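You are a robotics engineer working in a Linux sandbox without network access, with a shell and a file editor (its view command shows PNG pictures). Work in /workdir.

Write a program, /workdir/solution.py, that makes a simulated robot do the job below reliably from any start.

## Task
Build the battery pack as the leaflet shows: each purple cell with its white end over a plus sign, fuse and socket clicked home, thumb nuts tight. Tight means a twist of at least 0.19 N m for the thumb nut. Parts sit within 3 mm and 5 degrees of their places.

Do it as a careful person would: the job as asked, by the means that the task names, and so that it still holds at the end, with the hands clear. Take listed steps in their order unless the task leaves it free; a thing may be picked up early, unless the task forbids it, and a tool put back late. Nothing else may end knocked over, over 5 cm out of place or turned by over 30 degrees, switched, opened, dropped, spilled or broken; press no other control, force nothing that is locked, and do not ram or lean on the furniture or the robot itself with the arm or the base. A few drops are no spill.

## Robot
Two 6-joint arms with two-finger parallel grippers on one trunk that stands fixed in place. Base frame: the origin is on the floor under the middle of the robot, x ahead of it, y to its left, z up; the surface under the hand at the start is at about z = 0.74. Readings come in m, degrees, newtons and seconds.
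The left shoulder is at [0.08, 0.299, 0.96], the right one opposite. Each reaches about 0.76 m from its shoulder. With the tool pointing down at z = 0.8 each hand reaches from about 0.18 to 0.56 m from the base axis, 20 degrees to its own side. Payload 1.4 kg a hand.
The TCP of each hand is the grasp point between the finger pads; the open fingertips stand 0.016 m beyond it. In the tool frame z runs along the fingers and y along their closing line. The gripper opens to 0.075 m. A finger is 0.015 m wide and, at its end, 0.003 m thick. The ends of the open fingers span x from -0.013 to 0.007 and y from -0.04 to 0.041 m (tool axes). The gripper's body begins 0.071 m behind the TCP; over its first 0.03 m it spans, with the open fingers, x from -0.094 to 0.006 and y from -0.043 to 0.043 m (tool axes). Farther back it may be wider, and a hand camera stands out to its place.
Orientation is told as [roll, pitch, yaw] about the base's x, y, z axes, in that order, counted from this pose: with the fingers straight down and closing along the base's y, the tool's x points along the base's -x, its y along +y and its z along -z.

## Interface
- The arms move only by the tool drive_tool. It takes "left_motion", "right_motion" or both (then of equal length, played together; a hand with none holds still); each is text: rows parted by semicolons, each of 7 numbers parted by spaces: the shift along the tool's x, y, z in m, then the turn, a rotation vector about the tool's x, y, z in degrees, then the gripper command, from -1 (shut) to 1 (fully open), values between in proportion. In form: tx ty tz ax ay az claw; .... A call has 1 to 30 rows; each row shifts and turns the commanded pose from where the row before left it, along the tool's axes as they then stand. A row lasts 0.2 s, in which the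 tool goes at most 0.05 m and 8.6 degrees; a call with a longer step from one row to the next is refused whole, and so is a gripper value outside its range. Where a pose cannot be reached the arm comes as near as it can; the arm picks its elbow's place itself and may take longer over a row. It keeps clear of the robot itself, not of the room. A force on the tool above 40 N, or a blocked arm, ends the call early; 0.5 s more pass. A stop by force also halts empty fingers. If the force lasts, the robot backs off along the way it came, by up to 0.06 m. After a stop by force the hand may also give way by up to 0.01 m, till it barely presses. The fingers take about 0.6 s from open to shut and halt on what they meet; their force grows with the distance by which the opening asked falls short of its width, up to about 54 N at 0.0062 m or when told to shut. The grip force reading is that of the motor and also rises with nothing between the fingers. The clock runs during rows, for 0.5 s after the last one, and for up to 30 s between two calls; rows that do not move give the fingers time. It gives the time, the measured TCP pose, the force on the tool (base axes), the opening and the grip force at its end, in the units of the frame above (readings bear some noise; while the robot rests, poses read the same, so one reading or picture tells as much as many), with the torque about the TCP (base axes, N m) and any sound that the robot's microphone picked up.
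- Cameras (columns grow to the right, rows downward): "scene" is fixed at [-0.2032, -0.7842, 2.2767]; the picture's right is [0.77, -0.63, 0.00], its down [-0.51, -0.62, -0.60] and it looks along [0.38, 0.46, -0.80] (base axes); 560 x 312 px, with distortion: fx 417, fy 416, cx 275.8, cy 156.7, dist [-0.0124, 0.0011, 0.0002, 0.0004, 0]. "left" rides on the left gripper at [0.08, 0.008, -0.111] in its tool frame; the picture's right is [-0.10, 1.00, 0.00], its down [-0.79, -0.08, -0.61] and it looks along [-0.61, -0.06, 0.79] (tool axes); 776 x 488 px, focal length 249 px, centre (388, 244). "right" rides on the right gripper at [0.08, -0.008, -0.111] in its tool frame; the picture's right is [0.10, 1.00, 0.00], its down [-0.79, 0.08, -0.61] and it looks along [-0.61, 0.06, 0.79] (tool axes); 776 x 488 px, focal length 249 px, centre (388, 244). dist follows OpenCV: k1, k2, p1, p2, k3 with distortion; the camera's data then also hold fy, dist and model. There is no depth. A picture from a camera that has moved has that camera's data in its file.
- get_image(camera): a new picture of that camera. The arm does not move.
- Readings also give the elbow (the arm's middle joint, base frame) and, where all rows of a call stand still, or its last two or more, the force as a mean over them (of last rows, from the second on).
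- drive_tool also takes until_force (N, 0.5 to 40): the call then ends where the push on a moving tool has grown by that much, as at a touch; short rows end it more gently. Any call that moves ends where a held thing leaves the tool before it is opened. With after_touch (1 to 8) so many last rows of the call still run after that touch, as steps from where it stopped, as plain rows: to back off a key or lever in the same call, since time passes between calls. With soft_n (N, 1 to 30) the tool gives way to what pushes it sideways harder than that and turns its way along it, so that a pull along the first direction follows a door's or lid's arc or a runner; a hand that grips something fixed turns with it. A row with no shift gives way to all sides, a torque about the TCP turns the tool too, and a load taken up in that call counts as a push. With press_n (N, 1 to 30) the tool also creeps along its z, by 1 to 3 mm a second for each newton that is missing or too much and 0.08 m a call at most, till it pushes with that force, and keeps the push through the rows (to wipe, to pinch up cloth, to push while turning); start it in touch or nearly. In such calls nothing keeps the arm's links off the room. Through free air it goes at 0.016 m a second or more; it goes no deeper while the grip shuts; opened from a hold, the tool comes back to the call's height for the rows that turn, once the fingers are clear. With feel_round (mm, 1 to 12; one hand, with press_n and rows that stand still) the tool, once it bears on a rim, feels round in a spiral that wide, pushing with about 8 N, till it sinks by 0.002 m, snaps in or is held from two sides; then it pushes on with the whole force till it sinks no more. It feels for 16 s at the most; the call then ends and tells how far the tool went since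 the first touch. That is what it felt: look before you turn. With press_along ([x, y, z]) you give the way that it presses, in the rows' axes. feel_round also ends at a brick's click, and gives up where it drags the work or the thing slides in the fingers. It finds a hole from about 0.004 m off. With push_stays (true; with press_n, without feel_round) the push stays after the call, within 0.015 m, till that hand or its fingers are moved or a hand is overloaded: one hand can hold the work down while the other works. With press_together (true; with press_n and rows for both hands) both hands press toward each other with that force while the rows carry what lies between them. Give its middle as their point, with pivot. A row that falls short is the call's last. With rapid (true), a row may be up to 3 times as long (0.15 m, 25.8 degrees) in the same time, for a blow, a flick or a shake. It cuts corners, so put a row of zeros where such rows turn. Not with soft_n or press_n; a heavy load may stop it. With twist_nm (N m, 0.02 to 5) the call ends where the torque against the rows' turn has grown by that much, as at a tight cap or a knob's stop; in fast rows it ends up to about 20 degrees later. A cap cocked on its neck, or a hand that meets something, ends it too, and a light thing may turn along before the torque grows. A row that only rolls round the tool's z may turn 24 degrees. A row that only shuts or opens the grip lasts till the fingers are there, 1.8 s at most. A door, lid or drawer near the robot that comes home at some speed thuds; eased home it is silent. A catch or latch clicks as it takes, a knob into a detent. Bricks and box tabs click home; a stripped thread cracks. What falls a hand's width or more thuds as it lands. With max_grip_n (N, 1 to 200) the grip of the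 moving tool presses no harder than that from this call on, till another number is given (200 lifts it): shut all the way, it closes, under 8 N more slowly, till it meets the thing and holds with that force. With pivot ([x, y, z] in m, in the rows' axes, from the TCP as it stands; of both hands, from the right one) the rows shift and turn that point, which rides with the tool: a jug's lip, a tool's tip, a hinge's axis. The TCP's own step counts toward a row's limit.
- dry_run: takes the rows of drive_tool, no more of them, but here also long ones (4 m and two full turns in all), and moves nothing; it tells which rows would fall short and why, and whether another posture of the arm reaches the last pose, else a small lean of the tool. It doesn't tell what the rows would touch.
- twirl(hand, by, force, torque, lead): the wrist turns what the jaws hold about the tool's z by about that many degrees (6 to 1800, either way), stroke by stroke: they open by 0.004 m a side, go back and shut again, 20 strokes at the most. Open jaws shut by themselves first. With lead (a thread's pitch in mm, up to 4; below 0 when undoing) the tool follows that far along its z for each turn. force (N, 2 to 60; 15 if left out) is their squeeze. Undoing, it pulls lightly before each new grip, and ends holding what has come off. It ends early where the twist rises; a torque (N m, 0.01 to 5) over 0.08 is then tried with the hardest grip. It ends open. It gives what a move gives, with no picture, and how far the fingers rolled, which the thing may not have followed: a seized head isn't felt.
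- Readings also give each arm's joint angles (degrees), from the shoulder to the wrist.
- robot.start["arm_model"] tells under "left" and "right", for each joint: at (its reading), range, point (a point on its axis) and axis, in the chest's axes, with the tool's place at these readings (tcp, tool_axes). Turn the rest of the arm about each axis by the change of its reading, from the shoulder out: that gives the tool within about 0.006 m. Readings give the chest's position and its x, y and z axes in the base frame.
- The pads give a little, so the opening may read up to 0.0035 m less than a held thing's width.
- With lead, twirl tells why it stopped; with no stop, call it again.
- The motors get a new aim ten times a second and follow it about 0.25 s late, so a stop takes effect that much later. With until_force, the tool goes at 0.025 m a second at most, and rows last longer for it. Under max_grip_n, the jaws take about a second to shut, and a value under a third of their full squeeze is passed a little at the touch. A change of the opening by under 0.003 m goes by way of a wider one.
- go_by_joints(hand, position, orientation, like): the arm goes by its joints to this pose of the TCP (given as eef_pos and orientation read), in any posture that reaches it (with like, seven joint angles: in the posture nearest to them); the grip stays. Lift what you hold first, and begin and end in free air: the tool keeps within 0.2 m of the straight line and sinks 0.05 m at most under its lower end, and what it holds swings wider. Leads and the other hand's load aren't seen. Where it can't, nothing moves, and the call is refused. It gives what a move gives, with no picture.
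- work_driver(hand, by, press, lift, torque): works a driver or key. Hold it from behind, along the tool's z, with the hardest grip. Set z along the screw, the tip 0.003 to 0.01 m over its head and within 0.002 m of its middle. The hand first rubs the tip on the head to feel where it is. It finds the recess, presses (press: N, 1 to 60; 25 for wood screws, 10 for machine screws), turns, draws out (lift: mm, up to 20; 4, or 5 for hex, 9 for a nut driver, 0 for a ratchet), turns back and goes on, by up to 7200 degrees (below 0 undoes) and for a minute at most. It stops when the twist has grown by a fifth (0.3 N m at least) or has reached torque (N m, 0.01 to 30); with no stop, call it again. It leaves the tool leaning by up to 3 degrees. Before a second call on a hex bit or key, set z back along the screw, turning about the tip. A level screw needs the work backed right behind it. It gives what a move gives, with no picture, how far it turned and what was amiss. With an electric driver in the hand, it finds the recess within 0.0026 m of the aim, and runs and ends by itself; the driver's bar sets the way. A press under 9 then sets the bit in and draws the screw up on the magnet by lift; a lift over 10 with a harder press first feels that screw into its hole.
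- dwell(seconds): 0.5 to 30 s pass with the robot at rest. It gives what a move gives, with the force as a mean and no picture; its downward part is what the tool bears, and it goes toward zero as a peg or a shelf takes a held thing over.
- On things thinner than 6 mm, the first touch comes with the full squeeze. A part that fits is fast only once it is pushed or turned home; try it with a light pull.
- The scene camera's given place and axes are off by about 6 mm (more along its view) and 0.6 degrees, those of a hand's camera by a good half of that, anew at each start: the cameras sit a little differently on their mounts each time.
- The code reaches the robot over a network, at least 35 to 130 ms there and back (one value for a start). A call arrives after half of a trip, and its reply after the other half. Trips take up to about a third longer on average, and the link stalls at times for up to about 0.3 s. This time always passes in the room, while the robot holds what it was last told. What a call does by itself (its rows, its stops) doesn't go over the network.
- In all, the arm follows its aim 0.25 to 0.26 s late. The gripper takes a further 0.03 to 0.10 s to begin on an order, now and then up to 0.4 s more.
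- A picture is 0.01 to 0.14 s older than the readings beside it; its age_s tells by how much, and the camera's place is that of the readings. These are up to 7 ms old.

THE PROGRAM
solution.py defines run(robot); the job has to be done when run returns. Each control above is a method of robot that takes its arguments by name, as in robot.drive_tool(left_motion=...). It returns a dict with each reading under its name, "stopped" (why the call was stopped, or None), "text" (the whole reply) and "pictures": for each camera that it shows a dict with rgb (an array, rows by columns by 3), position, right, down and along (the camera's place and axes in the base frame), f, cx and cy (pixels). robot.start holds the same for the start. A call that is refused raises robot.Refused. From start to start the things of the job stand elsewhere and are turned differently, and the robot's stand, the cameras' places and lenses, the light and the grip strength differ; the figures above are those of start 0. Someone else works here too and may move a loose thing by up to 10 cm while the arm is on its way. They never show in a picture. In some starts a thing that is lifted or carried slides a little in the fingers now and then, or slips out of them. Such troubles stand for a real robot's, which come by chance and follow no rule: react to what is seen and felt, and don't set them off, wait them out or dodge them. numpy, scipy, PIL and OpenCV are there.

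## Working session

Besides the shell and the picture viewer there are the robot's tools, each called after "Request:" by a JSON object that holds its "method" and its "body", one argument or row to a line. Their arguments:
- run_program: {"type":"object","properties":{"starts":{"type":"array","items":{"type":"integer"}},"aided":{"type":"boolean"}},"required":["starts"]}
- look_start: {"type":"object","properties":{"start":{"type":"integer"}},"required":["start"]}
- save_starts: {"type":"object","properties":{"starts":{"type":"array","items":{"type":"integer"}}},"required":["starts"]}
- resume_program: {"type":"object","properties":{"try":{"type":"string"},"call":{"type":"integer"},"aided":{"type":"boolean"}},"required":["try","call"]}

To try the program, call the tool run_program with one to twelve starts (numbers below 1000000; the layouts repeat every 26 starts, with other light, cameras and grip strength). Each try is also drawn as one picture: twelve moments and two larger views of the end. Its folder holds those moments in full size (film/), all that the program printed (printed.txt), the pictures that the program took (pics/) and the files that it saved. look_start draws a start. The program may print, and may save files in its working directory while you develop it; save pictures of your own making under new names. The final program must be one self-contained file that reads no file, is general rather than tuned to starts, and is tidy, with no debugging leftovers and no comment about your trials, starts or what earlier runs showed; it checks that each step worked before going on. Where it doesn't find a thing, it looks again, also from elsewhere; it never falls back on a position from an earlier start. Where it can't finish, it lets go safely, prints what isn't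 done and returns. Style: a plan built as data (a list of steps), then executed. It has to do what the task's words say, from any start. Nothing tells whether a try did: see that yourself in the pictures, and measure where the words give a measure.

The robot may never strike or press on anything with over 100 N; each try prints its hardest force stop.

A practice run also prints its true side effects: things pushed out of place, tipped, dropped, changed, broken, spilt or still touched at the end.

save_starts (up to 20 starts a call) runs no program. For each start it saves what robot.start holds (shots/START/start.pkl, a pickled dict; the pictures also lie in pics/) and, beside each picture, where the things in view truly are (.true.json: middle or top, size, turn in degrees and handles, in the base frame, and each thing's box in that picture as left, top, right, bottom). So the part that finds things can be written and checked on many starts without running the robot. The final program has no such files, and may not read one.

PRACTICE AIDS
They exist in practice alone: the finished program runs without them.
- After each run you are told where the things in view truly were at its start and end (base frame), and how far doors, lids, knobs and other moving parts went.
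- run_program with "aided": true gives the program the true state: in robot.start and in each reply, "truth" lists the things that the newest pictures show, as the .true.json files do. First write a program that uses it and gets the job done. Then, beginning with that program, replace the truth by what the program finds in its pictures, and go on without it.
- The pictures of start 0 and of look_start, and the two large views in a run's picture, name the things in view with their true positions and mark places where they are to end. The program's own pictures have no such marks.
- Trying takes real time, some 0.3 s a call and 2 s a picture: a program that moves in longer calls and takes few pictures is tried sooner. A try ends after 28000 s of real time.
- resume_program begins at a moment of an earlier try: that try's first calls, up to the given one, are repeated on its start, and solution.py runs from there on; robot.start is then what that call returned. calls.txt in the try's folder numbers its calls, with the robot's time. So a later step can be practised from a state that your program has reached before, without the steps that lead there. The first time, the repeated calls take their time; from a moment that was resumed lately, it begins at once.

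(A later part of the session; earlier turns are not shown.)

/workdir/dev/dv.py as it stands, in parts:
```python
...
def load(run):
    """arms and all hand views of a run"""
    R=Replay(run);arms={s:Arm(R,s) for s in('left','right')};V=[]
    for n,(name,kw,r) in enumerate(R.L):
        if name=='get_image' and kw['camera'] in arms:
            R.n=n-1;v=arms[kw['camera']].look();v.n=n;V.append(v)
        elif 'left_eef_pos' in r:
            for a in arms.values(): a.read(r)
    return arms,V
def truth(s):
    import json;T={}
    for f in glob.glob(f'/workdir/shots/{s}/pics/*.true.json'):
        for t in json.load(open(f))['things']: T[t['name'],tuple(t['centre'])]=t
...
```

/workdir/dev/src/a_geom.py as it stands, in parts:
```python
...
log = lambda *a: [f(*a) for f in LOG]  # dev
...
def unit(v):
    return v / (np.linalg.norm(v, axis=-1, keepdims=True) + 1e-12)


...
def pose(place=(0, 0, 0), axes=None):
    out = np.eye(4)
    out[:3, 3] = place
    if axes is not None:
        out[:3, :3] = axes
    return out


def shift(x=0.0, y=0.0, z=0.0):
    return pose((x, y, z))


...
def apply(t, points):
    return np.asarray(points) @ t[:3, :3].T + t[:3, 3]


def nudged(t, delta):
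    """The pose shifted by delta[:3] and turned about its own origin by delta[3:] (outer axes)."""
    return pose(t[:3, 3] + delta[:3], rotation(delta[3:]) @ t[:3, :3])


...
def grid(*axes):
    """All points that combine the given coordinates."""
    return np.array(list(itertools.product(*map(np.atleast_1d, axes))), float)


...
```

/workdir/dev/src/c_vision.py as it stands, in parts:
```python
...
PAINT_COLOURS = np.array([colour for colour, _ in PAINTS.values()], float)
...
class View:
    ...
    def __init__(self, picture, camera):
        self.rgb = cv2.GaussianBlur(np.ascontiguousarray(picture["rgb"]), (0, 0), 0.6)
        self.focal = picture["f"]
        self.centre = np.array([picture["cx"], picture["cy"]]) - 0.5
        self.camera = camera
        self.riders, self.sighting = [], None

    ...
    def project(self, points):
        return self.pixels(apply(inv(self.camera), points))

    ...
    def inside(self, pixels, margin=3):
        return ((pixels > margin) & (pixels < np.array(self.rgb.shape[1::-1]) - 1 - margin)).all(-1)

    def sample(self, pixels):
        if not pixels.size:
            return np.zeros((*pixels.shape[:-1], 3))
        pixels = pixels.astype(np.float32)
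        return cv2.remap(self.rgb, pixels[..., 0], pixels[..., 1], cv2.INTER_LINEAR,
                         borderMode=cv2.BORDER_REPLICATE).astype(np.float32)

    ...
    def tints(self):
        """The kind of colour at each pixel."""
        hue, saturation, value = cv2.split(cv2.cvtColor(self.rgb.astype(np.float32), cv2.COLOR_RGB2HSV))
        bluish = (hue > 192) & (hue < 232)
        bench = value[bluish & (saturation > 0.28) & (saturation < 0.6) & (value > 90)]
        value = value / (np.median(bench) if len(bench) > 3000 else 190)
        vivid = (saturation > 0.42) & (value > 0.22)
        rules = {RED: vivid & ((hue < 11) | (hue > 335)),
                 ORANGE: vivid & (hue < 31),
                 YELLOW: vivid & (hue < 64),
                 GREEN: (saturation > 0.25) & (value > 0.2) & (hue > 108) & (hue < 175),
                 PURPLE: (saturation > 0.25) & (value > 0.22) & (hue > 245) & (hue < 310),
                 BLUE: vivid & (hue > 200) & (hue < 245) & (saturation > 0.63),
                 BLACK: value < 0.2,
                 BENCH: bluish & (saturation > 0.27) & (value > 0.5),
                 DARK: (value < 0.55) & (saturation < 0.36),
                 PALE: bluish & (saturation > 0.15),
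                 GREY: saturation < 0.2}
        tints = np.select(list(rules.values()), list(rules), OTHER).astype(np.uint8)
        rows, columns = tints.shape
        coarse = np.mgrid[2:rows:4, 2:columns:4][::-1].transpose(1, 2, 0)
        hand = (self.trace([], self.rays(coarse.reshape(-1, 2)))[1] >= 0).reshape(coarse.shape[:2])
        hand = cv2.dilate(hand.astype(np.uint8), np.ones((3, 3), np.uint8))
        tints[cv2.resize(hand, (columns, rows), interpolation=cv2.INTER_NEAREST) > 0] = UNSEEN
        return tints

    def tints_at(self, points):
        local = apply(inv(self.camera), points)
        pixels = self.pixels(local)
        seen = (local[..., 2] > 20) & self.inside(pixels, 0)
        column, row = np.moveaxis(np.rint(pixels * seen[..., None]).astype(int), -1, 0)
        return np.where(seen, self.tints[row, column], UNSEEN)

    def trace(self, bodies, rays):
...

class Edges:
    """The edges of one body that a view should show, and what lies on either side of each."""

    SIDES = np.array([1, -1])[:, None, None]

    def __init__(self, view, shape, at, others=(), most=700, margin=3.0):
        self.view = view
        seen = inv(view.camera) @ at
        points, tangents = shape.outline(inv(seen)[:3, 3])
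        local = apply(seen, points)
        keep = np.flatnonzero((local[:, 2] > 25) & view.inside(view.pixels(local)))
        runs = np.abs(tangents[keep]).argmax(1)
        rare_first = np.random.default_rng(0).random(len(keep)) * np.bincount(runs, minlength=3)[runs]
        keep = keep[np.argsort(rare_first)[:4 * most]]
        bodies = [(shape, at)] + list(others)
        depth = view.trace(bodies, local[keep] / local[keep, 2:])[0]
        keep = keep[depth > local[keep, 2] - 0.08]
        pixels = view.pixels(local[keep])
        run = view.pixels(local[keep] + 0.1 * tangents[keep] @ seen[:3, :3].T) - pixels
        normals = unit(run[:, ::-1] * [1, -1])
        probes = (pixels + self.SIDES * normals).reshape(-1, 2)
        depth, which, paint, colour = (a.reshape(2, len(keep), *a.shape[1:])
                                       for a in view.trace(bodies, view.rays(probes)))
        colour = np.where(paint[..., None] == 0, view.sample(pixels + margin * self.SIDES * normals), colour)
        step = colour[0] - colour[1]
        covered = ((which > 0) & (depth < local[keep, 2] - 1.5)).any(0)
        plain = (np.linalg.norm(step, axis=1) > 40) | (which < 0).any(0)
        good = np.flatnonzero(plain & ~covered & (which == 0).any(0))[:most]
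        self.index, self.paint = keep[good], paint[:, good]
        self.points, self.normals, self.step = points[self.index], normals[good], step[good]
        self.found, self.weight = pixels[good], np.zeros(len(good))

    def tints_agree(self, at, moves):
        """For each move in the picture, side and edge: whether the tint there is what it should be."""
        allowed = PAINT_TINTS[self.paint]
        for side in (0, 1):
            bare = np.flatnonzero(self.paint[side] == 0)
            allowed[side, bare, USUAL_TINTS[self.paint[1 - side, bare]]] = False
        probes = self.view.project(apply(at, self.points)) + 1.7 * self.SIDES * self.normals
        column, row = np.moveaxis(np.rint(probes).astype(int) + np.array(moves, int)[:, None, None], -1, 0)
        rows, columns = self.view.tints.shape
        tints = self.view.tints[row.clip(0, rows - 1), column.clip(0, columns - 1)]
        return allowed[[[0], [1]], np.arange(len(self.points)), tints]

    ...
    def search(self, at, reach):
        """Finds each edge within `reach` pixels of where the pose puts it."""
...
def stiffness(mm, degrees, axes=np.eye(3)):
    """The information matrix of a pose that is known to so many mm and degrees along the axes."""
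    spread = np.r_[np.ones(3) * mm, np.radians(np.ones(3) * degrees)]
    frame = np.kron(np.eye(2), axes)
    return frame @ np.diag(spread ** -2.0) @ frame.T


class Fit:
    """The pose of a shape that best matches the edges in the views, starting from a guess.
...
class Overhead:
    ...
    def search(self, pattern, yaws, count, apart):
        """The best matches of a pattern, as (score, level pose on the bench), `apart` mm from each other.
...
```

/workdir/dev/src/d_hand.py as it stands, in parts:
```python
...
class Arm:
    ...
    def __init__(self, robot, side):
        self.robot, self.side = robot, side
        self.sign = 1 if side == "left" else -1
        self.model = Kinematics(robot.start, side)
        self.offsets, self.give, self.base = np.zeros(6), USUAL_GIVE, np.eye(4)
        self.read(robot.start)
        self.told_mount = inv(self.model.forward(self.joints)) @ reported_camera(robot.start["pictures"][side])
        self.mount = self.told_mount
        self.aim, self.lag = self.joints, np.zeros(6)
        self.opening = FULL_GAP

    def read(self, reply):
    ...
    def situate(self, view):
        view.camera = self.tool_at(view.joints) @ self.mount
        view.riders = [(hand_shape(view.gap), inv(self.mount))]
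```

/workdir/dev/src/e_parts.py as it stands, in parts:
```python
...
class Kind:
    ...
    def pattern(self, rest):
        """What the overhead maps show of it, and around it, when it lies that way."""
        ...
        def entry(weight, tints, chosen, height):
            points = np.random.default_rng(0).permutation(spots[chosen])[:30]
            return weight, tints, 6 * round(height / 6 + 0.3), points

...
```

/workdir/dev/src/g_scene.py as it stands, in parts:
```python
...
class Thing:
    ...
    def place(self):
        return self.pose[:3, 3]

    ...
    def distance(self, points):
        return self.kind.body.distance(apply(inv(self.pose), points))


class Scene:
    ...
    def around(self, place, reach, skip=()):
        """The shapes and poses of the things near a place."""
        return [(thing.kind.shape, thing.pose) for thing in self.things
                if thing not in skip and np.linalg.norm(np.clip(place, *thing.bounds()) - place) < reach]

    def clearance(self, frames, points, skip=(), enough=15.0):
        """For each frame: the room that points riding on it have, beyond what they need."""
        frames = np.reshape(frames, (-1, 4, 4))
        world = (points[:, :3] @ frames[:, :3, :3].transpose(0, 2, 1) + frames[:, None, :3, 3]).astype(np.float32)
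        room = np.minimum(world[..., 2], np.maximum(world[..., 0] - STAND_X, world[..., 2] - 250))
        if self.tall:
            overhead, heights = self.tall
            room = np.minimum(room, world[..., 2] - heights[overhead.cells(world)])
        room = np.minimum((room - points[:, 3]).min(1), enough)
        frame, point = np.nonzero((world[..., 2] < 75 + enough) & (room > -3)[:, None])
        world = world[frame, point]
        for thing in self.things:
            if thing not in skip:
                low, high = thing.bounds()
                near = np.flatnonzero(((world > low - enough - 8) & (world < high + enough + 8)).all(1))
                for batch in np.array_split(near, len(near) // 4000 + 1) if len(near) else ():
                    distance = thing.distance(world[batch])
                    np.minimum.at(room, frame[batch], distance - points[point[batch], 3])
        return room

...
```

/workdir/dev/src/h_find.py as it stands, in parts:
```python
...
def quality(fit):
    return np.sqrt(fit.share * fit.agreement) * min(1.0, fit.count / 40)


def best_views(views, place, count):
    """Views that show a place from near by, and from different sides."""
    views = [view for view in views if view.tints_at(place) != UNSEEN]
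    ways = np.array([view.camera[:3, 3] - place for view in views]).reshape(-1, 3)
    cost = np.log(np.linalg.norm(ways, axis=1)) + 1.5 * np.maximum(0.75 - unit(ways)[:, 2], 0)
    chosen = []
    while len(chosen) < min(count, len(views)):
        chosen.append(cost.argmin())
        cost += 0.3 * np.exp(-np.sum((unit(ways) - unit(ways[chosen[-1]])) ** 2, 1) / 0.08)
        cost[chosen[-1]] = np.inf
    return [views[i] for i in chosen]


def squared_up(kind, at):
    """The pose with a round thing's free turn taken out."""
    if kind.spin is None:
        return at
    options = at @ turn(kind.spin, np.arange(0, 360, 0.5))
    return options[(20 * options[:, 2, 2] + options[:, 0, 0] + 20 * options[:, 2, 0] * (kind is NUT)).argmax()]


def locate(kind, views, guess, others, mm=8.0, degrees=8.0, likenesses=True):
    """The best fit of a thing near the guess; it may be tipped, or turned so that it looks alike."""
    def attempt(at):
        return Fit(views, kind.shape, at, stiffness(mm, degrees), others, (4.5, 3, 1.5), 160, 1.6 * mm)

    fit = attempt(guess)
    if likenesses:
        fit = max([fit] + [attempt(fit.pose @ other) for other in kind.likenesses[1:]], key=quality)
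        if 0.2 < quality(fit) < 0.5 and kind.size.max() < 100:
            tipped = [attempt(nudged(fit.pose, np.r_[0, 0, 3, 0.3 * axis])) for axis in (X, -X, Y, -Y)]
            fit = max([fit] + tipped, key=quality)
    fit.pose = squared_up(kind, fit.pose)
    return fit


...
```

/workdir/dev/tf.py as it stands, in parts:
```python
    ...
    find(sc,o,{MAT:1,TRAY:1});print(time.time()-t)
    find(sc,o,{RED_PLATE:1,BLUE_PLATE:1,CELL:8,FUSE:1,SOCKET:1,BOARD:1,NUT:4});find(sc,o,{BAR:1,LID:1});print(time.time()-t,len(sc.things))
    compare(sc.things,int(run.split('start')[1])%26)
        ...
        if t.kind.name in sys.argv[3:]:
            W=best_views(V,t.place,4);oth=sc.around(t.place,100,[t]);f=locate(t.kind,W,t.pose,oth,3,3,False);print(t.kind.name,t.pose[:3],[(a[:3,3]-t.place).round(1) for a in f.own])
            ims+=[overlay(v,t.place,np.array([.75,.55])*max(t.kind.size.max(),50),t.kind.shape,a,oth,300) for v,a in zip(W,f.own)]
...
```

View /workdir/v/a.png

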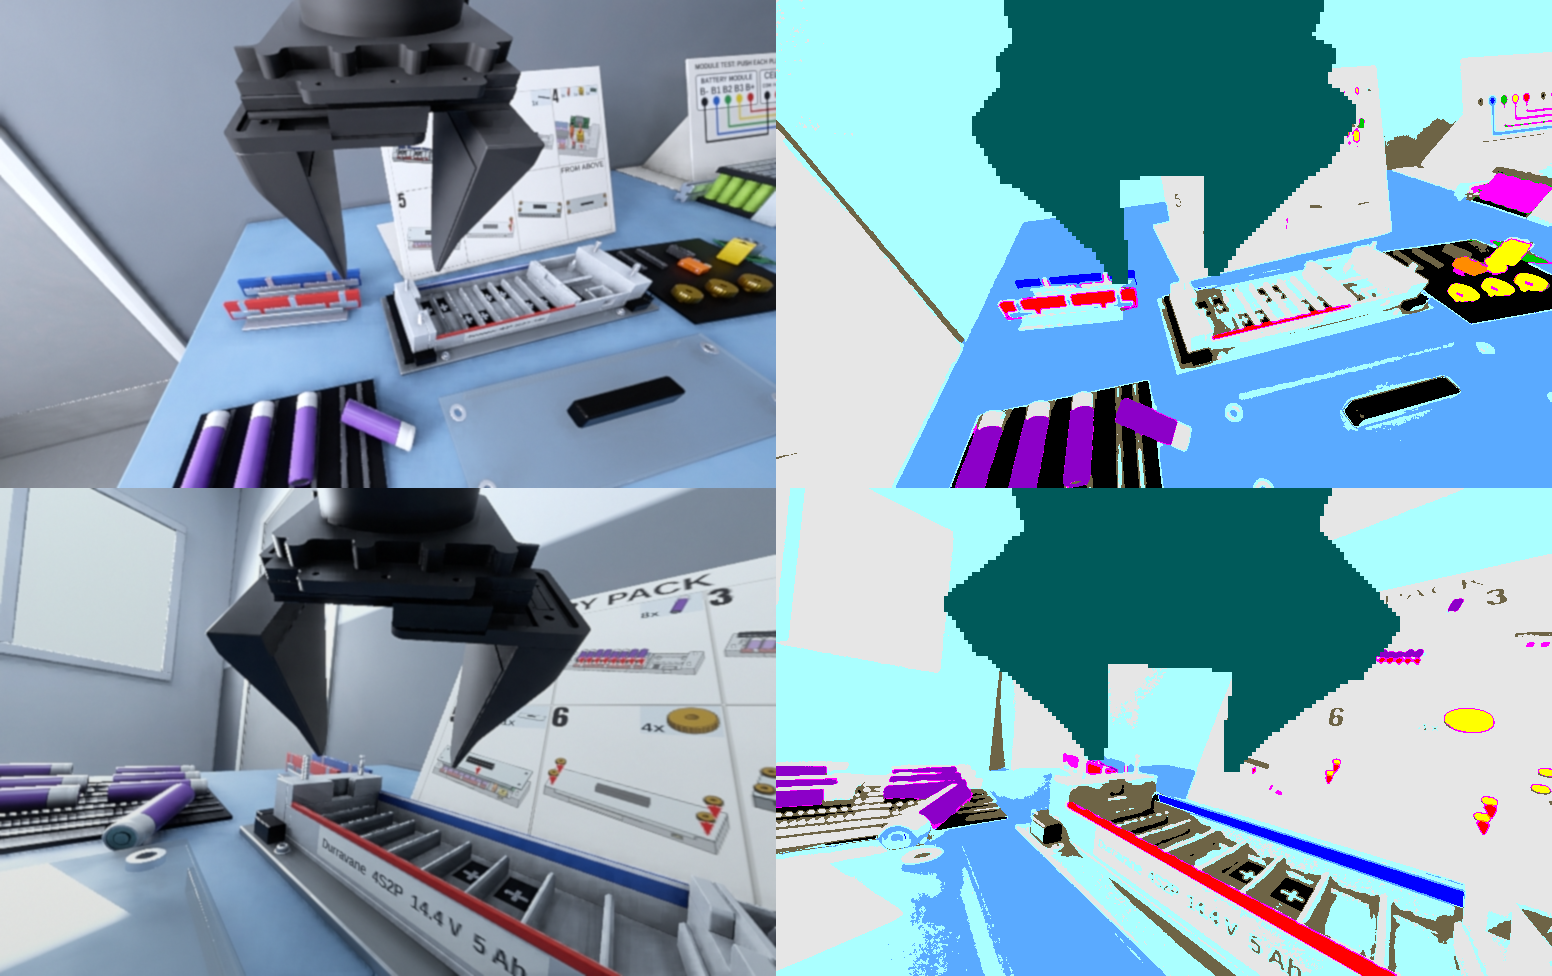

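```bash
cd /workdir/dev; python - <<'E'
p='src/c_vision.py';s=open(p).read()
s=s.replace("self.riders, self.sighting = [], None","self.riders, self.sighting, self.balance = [], None, np.ones(3, np.float32)")
s=s.replace('''        hue, saturation, value = cv2.split(cv2.cvtColor(self.rgb.astype(np.float32), cv2.COLOR_RGB2HSV))
        bluish = (hue > 192) & (hue < 232)
        bench = value[bluish & (saturation > 0.28) & (saturation < 0.6) & (value > 90)]
        value = value / (np.median(bench) if len(bench) > 3000 else 190)
''','''        hue, saturation, value = cv2.split(cv2.cvtColor(self.rgb * self.balance / 185, cv2.COLOR_RGB2HSV))
        bluish = (hue > 192) & (hue < 232)
''')
s=s.replace("1.7 * self.SIDES * self.normals","np.where(\n            self.paint == 0, 2.6, 1.6)[..., None] * self.SIDES * self.normals")
s=s.replace('''class Edges:''','''def colour_balance(views):
    """Gains that give the bench its usual colour in the pictures of one camera."""
    colours = []
    for view in views:
        pixels = view.project(view.camera[:3, 3] * [1, 1, 0] + grid(range(-60, 121, 10), range(-150, 151, 10), 0))
        colours.append(view.sample(pixels[None, view.inside(pixels)])[0])
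    colours = np.vstack(colours).astype(np.float32)
    hue, saturation, value = cv2.cvtColor(colours[None], cv2.COLOR_RGB2HSV)[0].T
    bench = (hue > 185) & (hue < 235) & (saturation > 0.22) & (saturation < 0.62) & (value > 80)
    bench &= saturation >= np.percentile(saturation[bench], 30)
    return (PAINT_COLOURS[0] / np.median(colours[bench], 0)).astype(np.float32)


class Edges:''')
s=s.replace("view.sample(pixels + margin * self.SIDES * normals), colour)","view.sample(pixels + margin * self.SIDES * normals),\n                          colour / view.balance)")
open(p,'w').write(s)
p='src/d_hand.py';s=open(p).read()
s=s.replace("        view.riders = [","        view.balance = self.balance\n        view.riders = [").replace("self.mount = self.told_mount\n","self.mount, self.balance = self.told_mount, np.ones(3, np.float32)\n")
open(p,'w').write(s)
s=open('dv.py').read().replace("    return arms,V\n","    for a in arms.values():\n        own=[v for v in V if v.arm is a];a.balance=colour_balance(own[:12])\n        for v in own: a.situate(v)\n    return arms,V\n");open('dv.py','w').write(s)
p='src/g_scene.py';s=open(p).read()
s=s.replace("if thing not in skip and np.linalg.norm","if thing not in skip and thing.kind not in (MAT, TRAY)\n                and np.linalg.norm")
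s=s.replace('''    def clearance(self''','''    def ground(self, place):
        """The height of the bench, or of the mat or tray on it."""
        return max([0.0] + [thing.kind.body.solids[0].corners[:, 2].max() for thing in self.things
                            if thing.kind in (MAT, TRAY) and thing.distance([[*place[:2], thing.place[2] + 2]])[0] < 0])

    def clearance(self''')
open(p,'w').write(s)
p='src/h_find.py';s=open(p).read()
a=s.index('def locate(')
s=s[:a]+'''def locate(scene, thing, views, mm=8.0, degrees=8.0, doubt=True):
    """The best fit of a thing near its pose. In doubt, it may also be tipped, or turned so that it looks alike.

    The fit's score also asks that the thing rests on something."""
    kind = thing.kind
    others = scene.around(thing.place, 40 + kind.size.max() / 2, [thing])
    lean = degrees if kind.holds else 0.3
    prior = stiffness(np.array([mm, mm, min(mm, 4 if kind.holds else 1.5)]), np.array([lean, lean, degrees]))

    def attempt(at):
        fit = Fit(views, kind.shape, at, prior, others, (4.5, 3, 1.5), 160, 1.6 * mm)
        skin = apply(fit.pose, kind.skin[:, :3])
        gap = min([skin[:, 2].min()] + [other.distance(skin).min() for other in scene.things if other is not thing])
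        fit.score = quality(fit) / (1 + (max(gap - 3, -4 - skin[:, 2].min(), 0) / 8) ** 2)
        return fit

    best = attempt(thing.pose)
    if doubt and best.score > 0.15:
        best = max([best] + [attempt(best.pose @ other) for other in kind.likenesses[1:]], key=lambda fit: fit.score)
        if 0.3 < best.score < 0.6 and kind.size.max() < 100:
            tipped = [attempt(nudged(best.pose, np.r_[0, 0, 2, 0.3 * axis])) for axis in (X, -X, Y, -Y)]
            best = max([best] + tipped, key=lambda fit: fit.score)
    best.pose = squared_up(kind, best.pose)
    return best


def clash(thing, others):
    """Whether one of the others, of the same colour, is where the thing would be."""
    kind = thing.kind
    core = apply(thing.pose, np.outer((0, -0.3, 0.3), kind.size * (kind.size == kind.size.max())) + 2 * Z)
    return any(other.kind.tint == kind.tint and bool(other.kind.holds) == bool(kind.holds)
               and other.distance(core).min() < 0.5 for other in others)


def find(scene, overhead, wanted):
    """Looks in the overhead maps for things that the scene lacks; `wanted` tells how many of each kind.

    Gives the things that it has found, which it adds to the scene."""
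    scored, sure, found = [], [], []
    for kind, count in wanted.items():
        small = kind.size.max() < 100
        guesses = []
        for k, rest in enumerate(kind.rests):
            matches = overhead.search(kind.pattern(rest), np.arange(0, 360, 8 if small else 3), count + 12, 16)
            guesses += [(match - 0.25 * (k > 0), Thing(kind, shift(z=scene.ground(at[:3, 3])) @ at @ rest))
                        for match, at in matches if match > 0.3]
        tries = 0
        for match, thing in sorted(guesses, key=lambda guess: -guess[0]):
            if sum(other.kind is kind for other in sure) == count or tries == 2 * count + 5:
                break
            views = best_views(overhead.views, thing.place, 5)
            if views and not clash(thing, scene.things + sure):
                fit = locate(scene, thing, views)
                thing.pose, tries = fit.pose, tries + 1
                scored.append((fit.score, thing))
                log("  ", kind.name, round(match, 2), round(fit.share, 2), round(fit.agreement, 2), round(fit.score, 2), fit.count, fit.pose[:3, 3].round())  # dev
                if fit.score > (0.7 if small else 0.55) and not clash(thing, sure):
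                    sure.append(thing)
    for score, thing in sorted(scored, key=lambda entry: -entry[0]):
        lacking = wanted[thing.kind] - sum(other.kind is thing.kind for other in found)
        if score > 0.38 and lacking and not clash(thing, scene.things):
            found.append(thing)
            scene.things.append(thing)
    return found
'''
s=s.replace("cost += 0.3 * np.exp(-np.sum((unit(ways) - unit(ways[chosen[-1]])) ** 2, 1) / 0.08)","cost += 0.5 * np.exp(-np.sum((unit(ways) - unit(ways[chosen[-1]])) ** 2, 1) / 0.2)")
open(p,'w').write(s)
s=open('tf.py').read().replace("locate(t.kind,W,t.pose,oth,3,3,False)","locate(sc,t,W,3,3,False)").replace("FUSE:1,SOCKET:1,BOARD:1,NUT:4","FUSE:1,NUT:4,SOCKET:1,BOARD:1");open('tf.py','w').write(s)
E
rm /tmp/cal_*;export OMP_NUM_THREADS=1 OPENBLAS_NUM_THREADS=1; (for s in 0 5; do python tf.py 015_start$s; done >/tmp/o5 2>&1 & for s in 2 4; do python tf.py 015_start$s v; done >/tmp/o4 2>&1; wait); cat /tmp/o5 /tmp/o4 | grep -v '^left\|^right\|^H\|^$\|^   '; grep '^   ' /tmp/o4 | head -60| tr '\n' ';' | tr -s ' '
```

```text
[580.03  17.09   2.  ] [(20, np.float64(1.11)), (20, np.float64(1.22))]
3.765643358230591
24.90715217590332 22
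frame [11.55  2.09] -0.13361784125061374
cell [ 1  2 -2] -179 | cell [ 0  1 -1] 179 | cell [ 0  2 -1] -179 | cell [ 1  1 -1] 179 | cell [-1  1  0] -179 | cell [ 0  1 -2] 179 | cell [-1  1 -1] 179 | cell [ 0  0 -2] 0 | red  [1 1 0] 0 | blue [1 1 0] 0 | boar [-1 -2  1] -175 | bar [ 1 -2 -1] -179 | lid [-1 -1 -1] 0 | fuse [ 2 -2 -1] 179 | sock [ 0 -3  3] 179 | nut [ 0 -1  0] -23
[411.32  19.36   2.  ] [(37, np.float64(1.85)), (48, np.float64(1.3))]
3.6386191844940186
23.04163360595703 22
frame [-6.94 -0.31] 0.4536384565639473
cell [-1  1  2] -179 | cell [0 1 0] 179 | cell [ 0  1 -1] 179 | cell [ 0  0 -1] -179 | cell [ 0  2 -2] -179 | cell [0 3 1] 179 | cell [-1  2 -2] 179 | cell [-1  2 -1] 179 | red  [1 1 0] 179 | blue [1 1 1] 179 | boar [ 0 -2  1] -179 | bar [-1 -3  0] 0 | lid [-1 -1 -1] 0 | fuse [ 0 -2  1] 173 | sock [ 1 -3 -1] 0 | nut [ 1 -3  0] -81
[571.71  14.94   2.  ] [(18, np.float64(1.25)), (18, np.float64(1.25))]
6.898882627487183
39.9810688495636 22
frame [3.21 2.47] -0.3828582144898667
cell [ 1  2 -1] -179 | cell [-1  1 -1] -179 | cell [ 0  1 -1] -179 | cell [0 0 0] 179 | cell [ 0  3 -2] -179 | cell [-2  1 -1] -179 | cell [-1  1  0] -179 | cell [-1  0 -1] 179 | red  [1 1 0] 0 | blue [1 1 0] 0 | boar [ 1 -2  1] 179 | bar [ 0 -1  0] 0 | lid [ 0 -2 -2] 179 | fuse [ 0 -3  1] -159 | sock [ 1 -2 -6] -90 | nut [ 0 -2  0] 13
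[ 566.87 -122.16    2.  ] [(18, np.float64(1.16)), (54, np.float64(1.28))]
3.2420036792755127
28.39258885383606 22
frame [-4.95 -4.79] 1.5724681622118963
cell [0 1 0] 179 | cell [-1  2  1] 179 | cell [-1  2  0] 179 | cell [ 1  0 -1] -179 | cell [ 0  2 -2] 179 | cell [-1  2  0] 179 | cell [-1  2  0] 179 | cell [-1  2  0] 179 | red  [2 2 0] 0 | blue [1 2 0] 0 | boar [-1 -2  0] -179 | bar [ 0 -3  0] 0 | lid [-1  0 -1] 0 | fuse [ 2 -5 -3] 179 | sock [ 0 -2  0] 0 | nut [ 0 -3 -1] 108
 mat 0.6 0.09 0.32 0.17 708 [ 548. -275. -1.]; mat 0.56 0.22 0.57 0.35 724 [ 543. -291. -1.]; mat 0.56 0.36 0.55 0.44 635 [ 527. -253. -0.]; mat 0.55 0.09 0.34 0.17 701 [ 541. -279. -1.]; mat 0.55 0.29 0.41 0.35 570 [428. 302. -1.]; mat 0.55 0.42 0.68 0.54 716 [ 545. -305. 4.]; mat 0.55 0.74 0.87 0.8 716 [ 549. -283. 1.]; tray 0.59 0.44 0.47 0.46 800 [442. 313. -0.]; tray 0.56 0.46 0.48 0.47 800 [442. 314. -1.]; tray 0.55 0.27 0.37 0.32 800 [394. 309. 1.]; tray 0.52 0.26 0.35 0.3 800 [384. 312. -0.]; red plate 0.63 0.65 0.53 0.56 800 [637. 308. 21.]; blue plate 0.6 0.13 0.12 0.05 800 [ 433. -692. 9.]; blue plate 0.58 0.16 0.12 0.14 796 [ 453. -690. 15.]; blue plate 0.57 0.17 0.19 0.14 800 [ 444. -697. 8.]; blue plate 0.56 0.67 0.39 0.49 800 [680. 302. 21.]; blue plate 0.56 0.15 0.13 0.14 758 [ 399. -684. 19.]; blue plate 0.54 0.09 0.11 0.1 787 [ 479. -685. 19.]; blue plate 0.54 0.14 0.25 0.05 800 [ 440. -598. 6.]; cell 0.83 0.68 0.61 0.65 499 [403. 337. 12.]; cell 0.82 0.66 0.66 0.66 497 [400. 295. 13.]; cell 0.81 0.69 0.73 0.71 500 [481. 291. 12.]; cell 0.81 0.63 0.73 0.68 474 [485. 375. 12.]; cell 0.8 0.7 0.77 0.73 424 [472. 225. 14.]; cell 0.78 0.66 0.68 0.67 452 [340. 197. 8.]; cell 0.77 0.55 0.51 0.53 494 [387. 439. 7.]; cell 0.76 0.66 0.67 0.66 464 [483. 333. 12.]; cell 0.62 0.61 0.67 0.64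 476 [483. 374. 15.]; cell 0.6 0.66 0.64 0.65 506 [400. 295. 13.]; cell 0.59 0.39 0.43 0.41 447 [390. 338. 12.]; cell 0.59 0.14 0.12 0.13 517 [407. 451. 8.]; cell 0.58 0.67 0.65 0.66 470 [402. 337. 12.]; cell 0.58 0.29 0.29 0.29 465 [420. 311. 13.]; cell 0.57 0.52 0.52 0.52 396 [459. 333. 15.]; cell 0.57 0.65 0.66 0.65 457 [340. 198. 7.]; cell 0.55 0.63 0.72 0.68 472 [485. 375. 11.]; cell 0.54 0.21 0.08 0.05 505 [366. 462. 2.]; cell 0.35 0.21 0.29 0.24 452 [365. 438. 35.]; cell 0.33 0.18 0.15 0.16 399 [367. 319. 37.]; cell 0.31 0.23 0.21 0.22 505 [443. 347. 38.]; fuse 0.81 0.85 0.95 0.9 498 [ 559. -290. 11.]; nut 0.92 0.72 0.99 0.84 413 [ 517. -202. 13.]; nut 0.92 0.71 1.0 0.84 404 [ 512. -254. 13.]; nut 0.91 0.75 0.99 0.86 391 [ 508. -306. 13.]; nut 0.84 0.36 0.78 0.53 411 [ 558. -357. 15.]; nut 0.84 0.83 0.71 0.77 410 [ 433. -337. 5.]; socket 0.65 0.38 0.69 0.52 472 [ 558. -357. 21.]; socket 0.61 0.25 0.22 0.23 471 [ 618. -726. 23.]; socket 0.59 0.44 0.69 0.55 498 [ 562. -355. 19.]; socket 0.59 0.55 0.63 0.59 452 [ 560. -358. 16.]; socket 0.58 0.22 0.44 0.31 421 [ 508. -212. 26.]; socket 0.55 0.11 0.07 0.08 599 [ 495. -248. 23.]; socket 0.54 0.19 0.37 0.26 489 [ 505. -306. 12.]; board 0.54 0.57 0.6 0.59 800 [ 568. -410. 14.]; board 0.44 0.09 0.11 0.1 800 [ 535. -390. 15.]; board 0.41 0.08 0.11 0.09 800 [ 541. -400. 16.]; board 0.39 0.11 0.08 0.09 800 [ 549. -384. 17.]; board 0.39 0.13 0.15 0.14 800 [ 669. -709. 14.]; board 0.37 0.2 0.26 0.23 800 [ 578. -406. 12.]; board 0.35 0.23 0.24 0.23 800 [ 575. -398. 12.];
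```

```bash
cd /workdir; ls; ls dev dev/src; wc -l dev/src/*.py dev/*.py; cat dev/src/a_geom.py dev/src/b_arm.py
```

```text
dev
pics
runs
shots
solution.py
start0
v
dev:
__pycache__
ba.py
c0.py
c2.py
cl.py
dv.py
ffit.py
fit1.py
fit2.py
fixba.py
ftri.py
gr.py
h.pkl
h2.pkl
h2.py
hfit.py
kin.py
lib0.py
look.py
m.py
mont.py
ortho.py
pm.py
q.py
rec.py
src
sw.pkl
sweep.py
t1.py
t2.py
t3.py
t4.py
t5.py
t6.py
tf.py
tomo.py
v5.pkl

dev/src:
__pycache__
a_geom.py
b_arm.py
c_vision.py
d_hand.py
e_parts.py
f_calib.py
g_scene.py
h_find.py
   213 dev/src/a_geom.py
    79 dev/src/b_arm.py
   341 dev/src/c_vision.py
   146 dev/src/d_hand.py
   183 dev/src/e_parts.py
   108 dev/src/f_calib.py
   102 dev/src/g_scene.py
    94 dev/src/h_find.py
    83 dev/ba.py
     7 dev/c0.py
    30 dev/c2.py
    36 dev/cl.py
    28 dev/dv.py
    43 dev/ffit.py
    44 dev/fit1.py
    31 dev/fit2.py
     6 dev/fixba.py
    22 dev/ftri.py
    15 dev/gr.py
    32 dev/h2.py
    71 dev/hfit.py
    29 dev/kin.py
    40 dev/lib0.py
    20 dev/look.py
    14 dev/m.py
    11 dev/mont.py
    15 dev/ortho.py
    49 dev/pm.py
     8 dev/q.py
    46 dev/rec.py
    31 dev/sweep.py
    23 dev/t1.py
    26 dev/t2.py
    12 dev/t3.py
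    19 dev/t4.py
    27 dev/t5.py
    61 dev/t6.py
    26 dev/tf.py
    34 dev/tomo.py
  2205 total
import copy
import functools
import itertools

import cv2
import numpy as np
from scipy.linalg import block_diag
from scipy.spatial import ConvexHull, cKDTree
from scipy.spatial.transform import Rotation

# ---------------------------------------------------------------- poses
# Lengths are in mm. A pose is a 4 x 4 matrix. Heights count from the bench top.

LOG = []  # dev
log = lambda *a: [f(*a) for f in LOG]  # dev
BENCH_Z = 740.0
X, Y, Z = np.eye(3)


def unit(v):
    return v / (np.linalg.norm(v, axis=-1, keepdims=True) + 1e-12)


def rotation(vector):
    """The matrix of a rotation vector in radians."""
    return cv2.Rodrigues(np.array(vector, float))[0]


def rotvec(matrix):
    return Rotation.from_matrix(matrix[..., :3, :3]).as_rotvec()


def pose(place=(0, 0, 0), axes=None):
    out = np.eye(4)
    out[:3, 3] = place
    if axes is not None:
        out[:3, :3] = axes
    return out


def shift(x=0.0, y=0.0, z=0.0):
    return pose((x, y, z))


def turn(axis, degrees):
    """The turn about an axis through the origin; an array of angles gives a stack of poses."""
    angle = np.radians(degrees)[..., None, None]
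    k = np.zeros((4, 4))
    k[:3, :3] = np.cross(np.eye(3), unit(axis))
    return np.eye(4) + np.sin(angle) * k + (1 - np.cos(angle)) * k @ k


def inv(t):
    return np.linalg.inv(t)


def apply(t, points):
    return np.asarray(points) @ t[:3, :3].T + t[:3, 3]


def nudged(t, delta):
    """The pose shifted by delta[:3] and turned about its own origin by delta[3:] (outer axes)."""
    return pose(t[:3, 3] + delta[:3], rotation(delta[3:]) @ t[:3, :3])


def difference(to, start):
    """The delta for which nudged(start, delta) is `to`."""
    return np.concatenate([to[..., :3, 3] - start[..., :3, 3], rotvec(to @ inv(start))], -1)


def angle_between(a, b):
    return np.degrees(np.arccos(np.clip(unit(a) @ unit(b), -1, 1)))


def heading(v):
    return np.degrees(np.arctan2(v[1], v[0]))


def grid(*axes):
    """All points that combine the given coordinates."""
    return np.array(list(itertools.product(*map(np.atleast_1d, axes))), float)


# ---------------------------------------------------------------- solids and shapes

class Solid:
    """A convex body: its bounding planes, and points with tangents along its edges."""

    def __init__(self, planes, corners, paint, points=(), tangents=(), spine=(), radius=0.0):
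        self.planes, self.corners, self.paint, self.radius = np.array(planes, float), corners, paint, radius
        self.points, self.tangents, self.spine = (
            np.reshape(a, (-1, 3)) for a in (points, tangents, spine))


def along(a, b, step):
    """Evenly spread points between a and b, and the tangent at each."""
    a, b = np.array(a, float), np.array(b, float)
    count = max(1, int(np.linalg.norm(b - a) / step + 0.37))
    share = (np.arange(count)[:, None] + 0.5) / count
    return a + share * (b - a), np.tile(unit(b - a), (count, 1))


def box(x, y, z, paint, step=4.0):
    """A box between the given bounds. With step 0 its edges aren't looked for in pictures."""
    bounds = np.sort([x, y, z], axis=1)
    planes = [[*(s * np.eye(3)[i]), s * bounds[i, k]] for i in range(3) for k, s in enumerate((-1, 1))]
    thick = bounds[:, 1] - bounds[:, 0] > 0.3
    edges = []
    for corner in itertools.product(*[(0, 1) if t else (1,) for t in thick]):
        for i in range(3):
            if step and corner[i] == 0:
                a = bounds[range(3), corner]
                b = a.copy()
                b[i] = bounds[i, 1]
                edges.append(along(a, b, step))
    return Solid(planes, grid(*bounds), paint, *[np.vstack(e) for e in zip(*edges)])


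def rod(axis, middle, radius, ends, paint, step=3.0):
    """A cylinder along axis 0, 1 or 2; `middle` holds the other two coordinates."""
    w = np.eye(3)[axis]
    u, v = np.delete(np.eye(3), axis, 0)
    foot = middle[0] * u + middle[1] * v

    def ring(count):
        a = np.arange(count)[:, None] * 2 * np.pi / count
        return np.cos(a) * u + np.sin(a) * v

    planes = [[*n, n @ foot + radius * np.cos(np.pi / 16)] for n in ring(16)]
    planes += [[*-w, -min(ends)], [*w, max(ends)]]
    corners = np.vstack([foot + e * w + radius * ring(16) for e in ends])
    if not step:
        return Solid(planes, corners, paint)
    out = ring(max(10, int(2 * np.pi * radius / step + 0.37)))
    thick = abs(ends[1] - ends[0]) > 0.3
    rims = ends if thick else ends[1:]
    points = np.vstack([foot + e * w + radius * out for e in rims])
    tangents = np.vstack([np.cross(w, out) for _ in rims])
    spine = along(foot + ends[0] * w, foot + ends[1] * w, step)[0] if thick else ()
    solid = Solid(planes, corners, paint, points, tangents, spine, radius)
    solid.axis = w
    return solid


def hull(corners, paint, edges=(), step=2.0):
    """The convex hull of the corners; `edges` lists the pairs of corners to look for."""
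    corners = np.array(corners, float)
    equations = ConvexHull(corners).equations * [1, 1, 1, -1]
    planes = equations[np.unique(equations.round(4), axis=0, return_index=True)[1]]
    lines = [along(corners[a], corners[b], step) for a, b in edges]
    return Solid(planes, corners, paint, *[np.vstack(e) for e in zip(*lines)])


class Shape:
    """A union of solids in a frame of its own."""

    def __init__(self, solids):
        self.solids = solids
        self.paints = np.array([s.paint for s in solids])
        self.corners = np.vstack([s.corners for s in solids])
        self.bounds = np.array([self.corners.min(0), self.corners.max(0)])
        self.points = np.vstack([s.points for s in solids])
        self.tangents = np.vstack([s.tangents for s in solids])
        rods = [s for s in solids if len(s.spine)]
        self.spine = np.vstack([np.zeros((0, 7))] + [
            np.c_[s.spine, np.tile([*s.axis, s.radius], (len(s.spine), 1))] for s in rods])
        self.groups = []
        for count in sorted({len(s.planes) for s in solids}):
            index = np.array([i for i, s in enumerate(solids) if len(s.planes) == count])
            planes = np.array([solids[i].planes for i in index], np.float32).transpose(1, 0, 2)
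            self.groups.append((index, np.ascontiguousarray(planes)))

    def outline(self, eye):
        """Edge points and tangents, with the contours of the rods as seen from the eye."""
        middle, axis, radius = self.spine[:, :3], self.spine[:, 3:6], self.spine[:, 6:]
        out = eye - middle
        out -= axis * (out * axis).sum(1, keepdims=True)
        lean = np.minimum(radius / (np.linalg.norm(out, axis=1, keepdims=True) + 1e-9), 1)
        out = unit(out)
        side = np.cross(axis, out) * np.sqrt(1 - lean ** 2)
        contours = [middle + radius * (lean * out + s * side) for s in (1, -1)]
        return np.vstack([self.points] + contours), np.vstack([self.tangents, axis, axis])

    def may_meet(self, eye, rays):
        """Which rays from the eye pass through the shape's bounding box."""
        cross = (self.bounds - eye)[:, None] / np.where(rays == 0, 1e-9, rays)
        return np.maximum(cross.min(0).max(1), 0) <= cross.max(0).min(1) + 1e-6

    def cast(self, eye, rays):
        """For each ray from the eye: the multiple of it to the first hit, the solid, the normal."""
        rays = rays.astype(np.float32)
        each = np.arange(len(rays))
        reach, solid, normal = np.full(len(rays), np.inf), np.zeros(len(rays), int), np.zeros_like(rays)
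        for index, planes in self.groups:
            room = (planes[..., 3] - planes[..., :3] @ eye.astype(np.float32))[..., None]
            rate = (planes[..., :3].reshape(-1, 3) @ rays.T).reshape(*planes.shape[:2], -1)
            rate[rate == 0] = 1e-9
            cross = room / rate
            entries = np.where(rate < 0, cross, np.float32(0))
            enter = entries.max(0)
            leave = np.where(rate > 0, cross, np.float32(np.inf)).min(0)
            enter[(enter > leave) | (enter <= 0)] = np.inf
            first = enter.argmin(0)
            hit = each[enter[first, each] < reach]
            reach[hit], solid[hit] = enter[first[hit], hit], index[first[hit]]
            normal[hit] = planes[entries[:, first[hit], hit].argmax(0), first[hit], :3]
        return reach, solid, normal

    def distance(self, points):
        """A lower bound of each point's distance from the shape; below zero inside it."""
        points = np.c_[points, -np.ones(len(points))].astype(np.float32)
        return np.min([(planes.reshape(-1, 4) @ points.T).reshape(*planes.shape[:2], -1).max(0).min(0)
                       for _, planes in self.groups], axis=0)
from a_geom import *  # dev

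# ---------------------------------------------------------------- kinematics
# Joints, in degrees: swing, shoulder, elbow, wrist pitch, wrist side, roll.

JOINT_LOW = np.array([-110.0, -70, 9, -68, -80, -114])
JOINT_HIGH = np.array([110.0, 110, 155, 98, 80, 114])
JOINT_AXES = (Z, Y, Y, Y, X, Z)
LINK_MASSES = ((1, 0.8, (0, 0, 132)), (2, 1.0, (0, 0, 126)), (3, 0.8, (0, 0, 37)), (5, 0.7, (4, 0, 67)))
OFFSET_SPREAD = np.array([1.0, 1.5, 1.5, 2, 2, 4])
USUAL_GIVE = np.array([0, 0.05, 0.1, 0.7, 0.7, 0])
GIVE_SPREAD = np.array([0.01, 0.06, 0.15, 0.4, 0.4, 0.3])
POINTING_DOWN = turn(Y, 180)


def tool_pose(place, yaw=0.0, forward=0.0, roll=0.0):
    """A tool pose: fingers down, then rolled, tipped forward and turned about the vertical."""
    return shift(*place) @ turn(Z, yaw) @ turn(Y, -forward) @ turn(X, roll) @ POINTING_DOWN


class Kinematics:
    def __init__(self, start, side):
        model = start["arm_model"][side]
        points = np.array(model["point"]) * 1000
        foot, shoulder, _, elbow, wrist, cross, roll = points
        roll_axis = unit(np.array(model["axis"][6]))
        centre = roll + roll_axis * ((cross - roll) @ roll_axis)
        self.foot = np.r_[foot[:2], shoulder[2] - BENCH_Z] + np.array(start["chest position"]) * 1000
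        self.lengths = np.linalg.norm([(shoulder - foot) * [1, 1, 0], elbow - shoulder,
                                       wrist - elbow, centre - wrist], axis=1)
        self.tool_offset = np.array(model["tool_axes"]) @ (np.array(model["tcp"]) * 1000 - centre)
        self.links = [shift(*self.foot), shift(x=self.lengths[0]),
                      *(shift(z=length) for length in self.lengths[1:]), np.eye(4)]

    def frames(self, joints):
        frames, frame = [], np.eye(4)
        for i, (link, axis) in enumerate(zip(self.links, JOINT_AXES)):
            frame = frame @ link @ turn(axis, joints[..., i])
            frames.append(frame)
        return frames

    def forward(self, joints):
        return self.frames(joints)[-1] @ shift(*self.tool_offset)

    def weight_torques(self, joints):
        frames = self.frames(joints)
        torques = np.zeros(joints.shape)
        for link, mass, middle in LINK_MASSES:
            place = frames[link] @ np.r_[middle, 1.0]
            for i in range(1, link + 1):
                lever, axis = place - frames[i][..., 3], frames[i][..., :3, :3] @ JOINT_AXES[i]
                torques[..., i] += mass * 0.00981 * (lever[..., 0] * axis[..., 1] - lever[..., 1] * axis[..., 0])
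        return torques

    def inverse(self, tools):
        """The joints for tool poses. Out of reach, the elbow comes out below zero."""
        offset, upper, fore, link = self.lengths
        axes = tools[..., :3, :3]
        centre = tools[..., :3, 3] - axes @ self.tool_offset - self.foot
        swing = np.arctan2(centre[..., 1], centre[..., 0])
        cos, sin = np.cos(swing)[..., None], np.sin(swing)[..., None]
        radial = cos * axes[..., 0, :] + sin * axes[..., 1, :]
        lateral = cos * axes[..., 1, :] - sin * axes[..., 0, :]
        pitch = np.arctan2(radial[..., 2], axes[..., 2, 2]) % (2 * np.pi)
        side = -np.arcsin(np.clip(lateral[..., 2], -1, 1))
        roll = np.arctan2(lateral[..., 0], lateral[..., 1])
        out = np.hypot(centre[..., 0], centre[..., 1]) - offset - link * np.sin(pitch)
        up = centre[..., 2] - link * np.cos(pitch)
        stretch = (out ** 2 + up ** 2 - upper ** 2 - fore ** 2) / (2 * upper * fore)
        elbow = np.arccos(np.clip(stretch, -1, 1))
        shoulder = np.arctan2(out, up) - np.arctan2(fore * np.sin(elbow), upper + fore * np.cos(elbow))
        wrist = pitch - shoulder - elbow
        elbow = elbow - np.maximum(stretch - 1, 0)
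        return np.degrees(np.stack([swing, shoulder, elbow, wrist, side, roll], -1))


def slack(joints):
    """Degrees left to the nearest joint limit; below zero beyond it."""
    return np.minimum(joints - JOINT_LOW, JOINT_HIGH - joints).min(-1)
```

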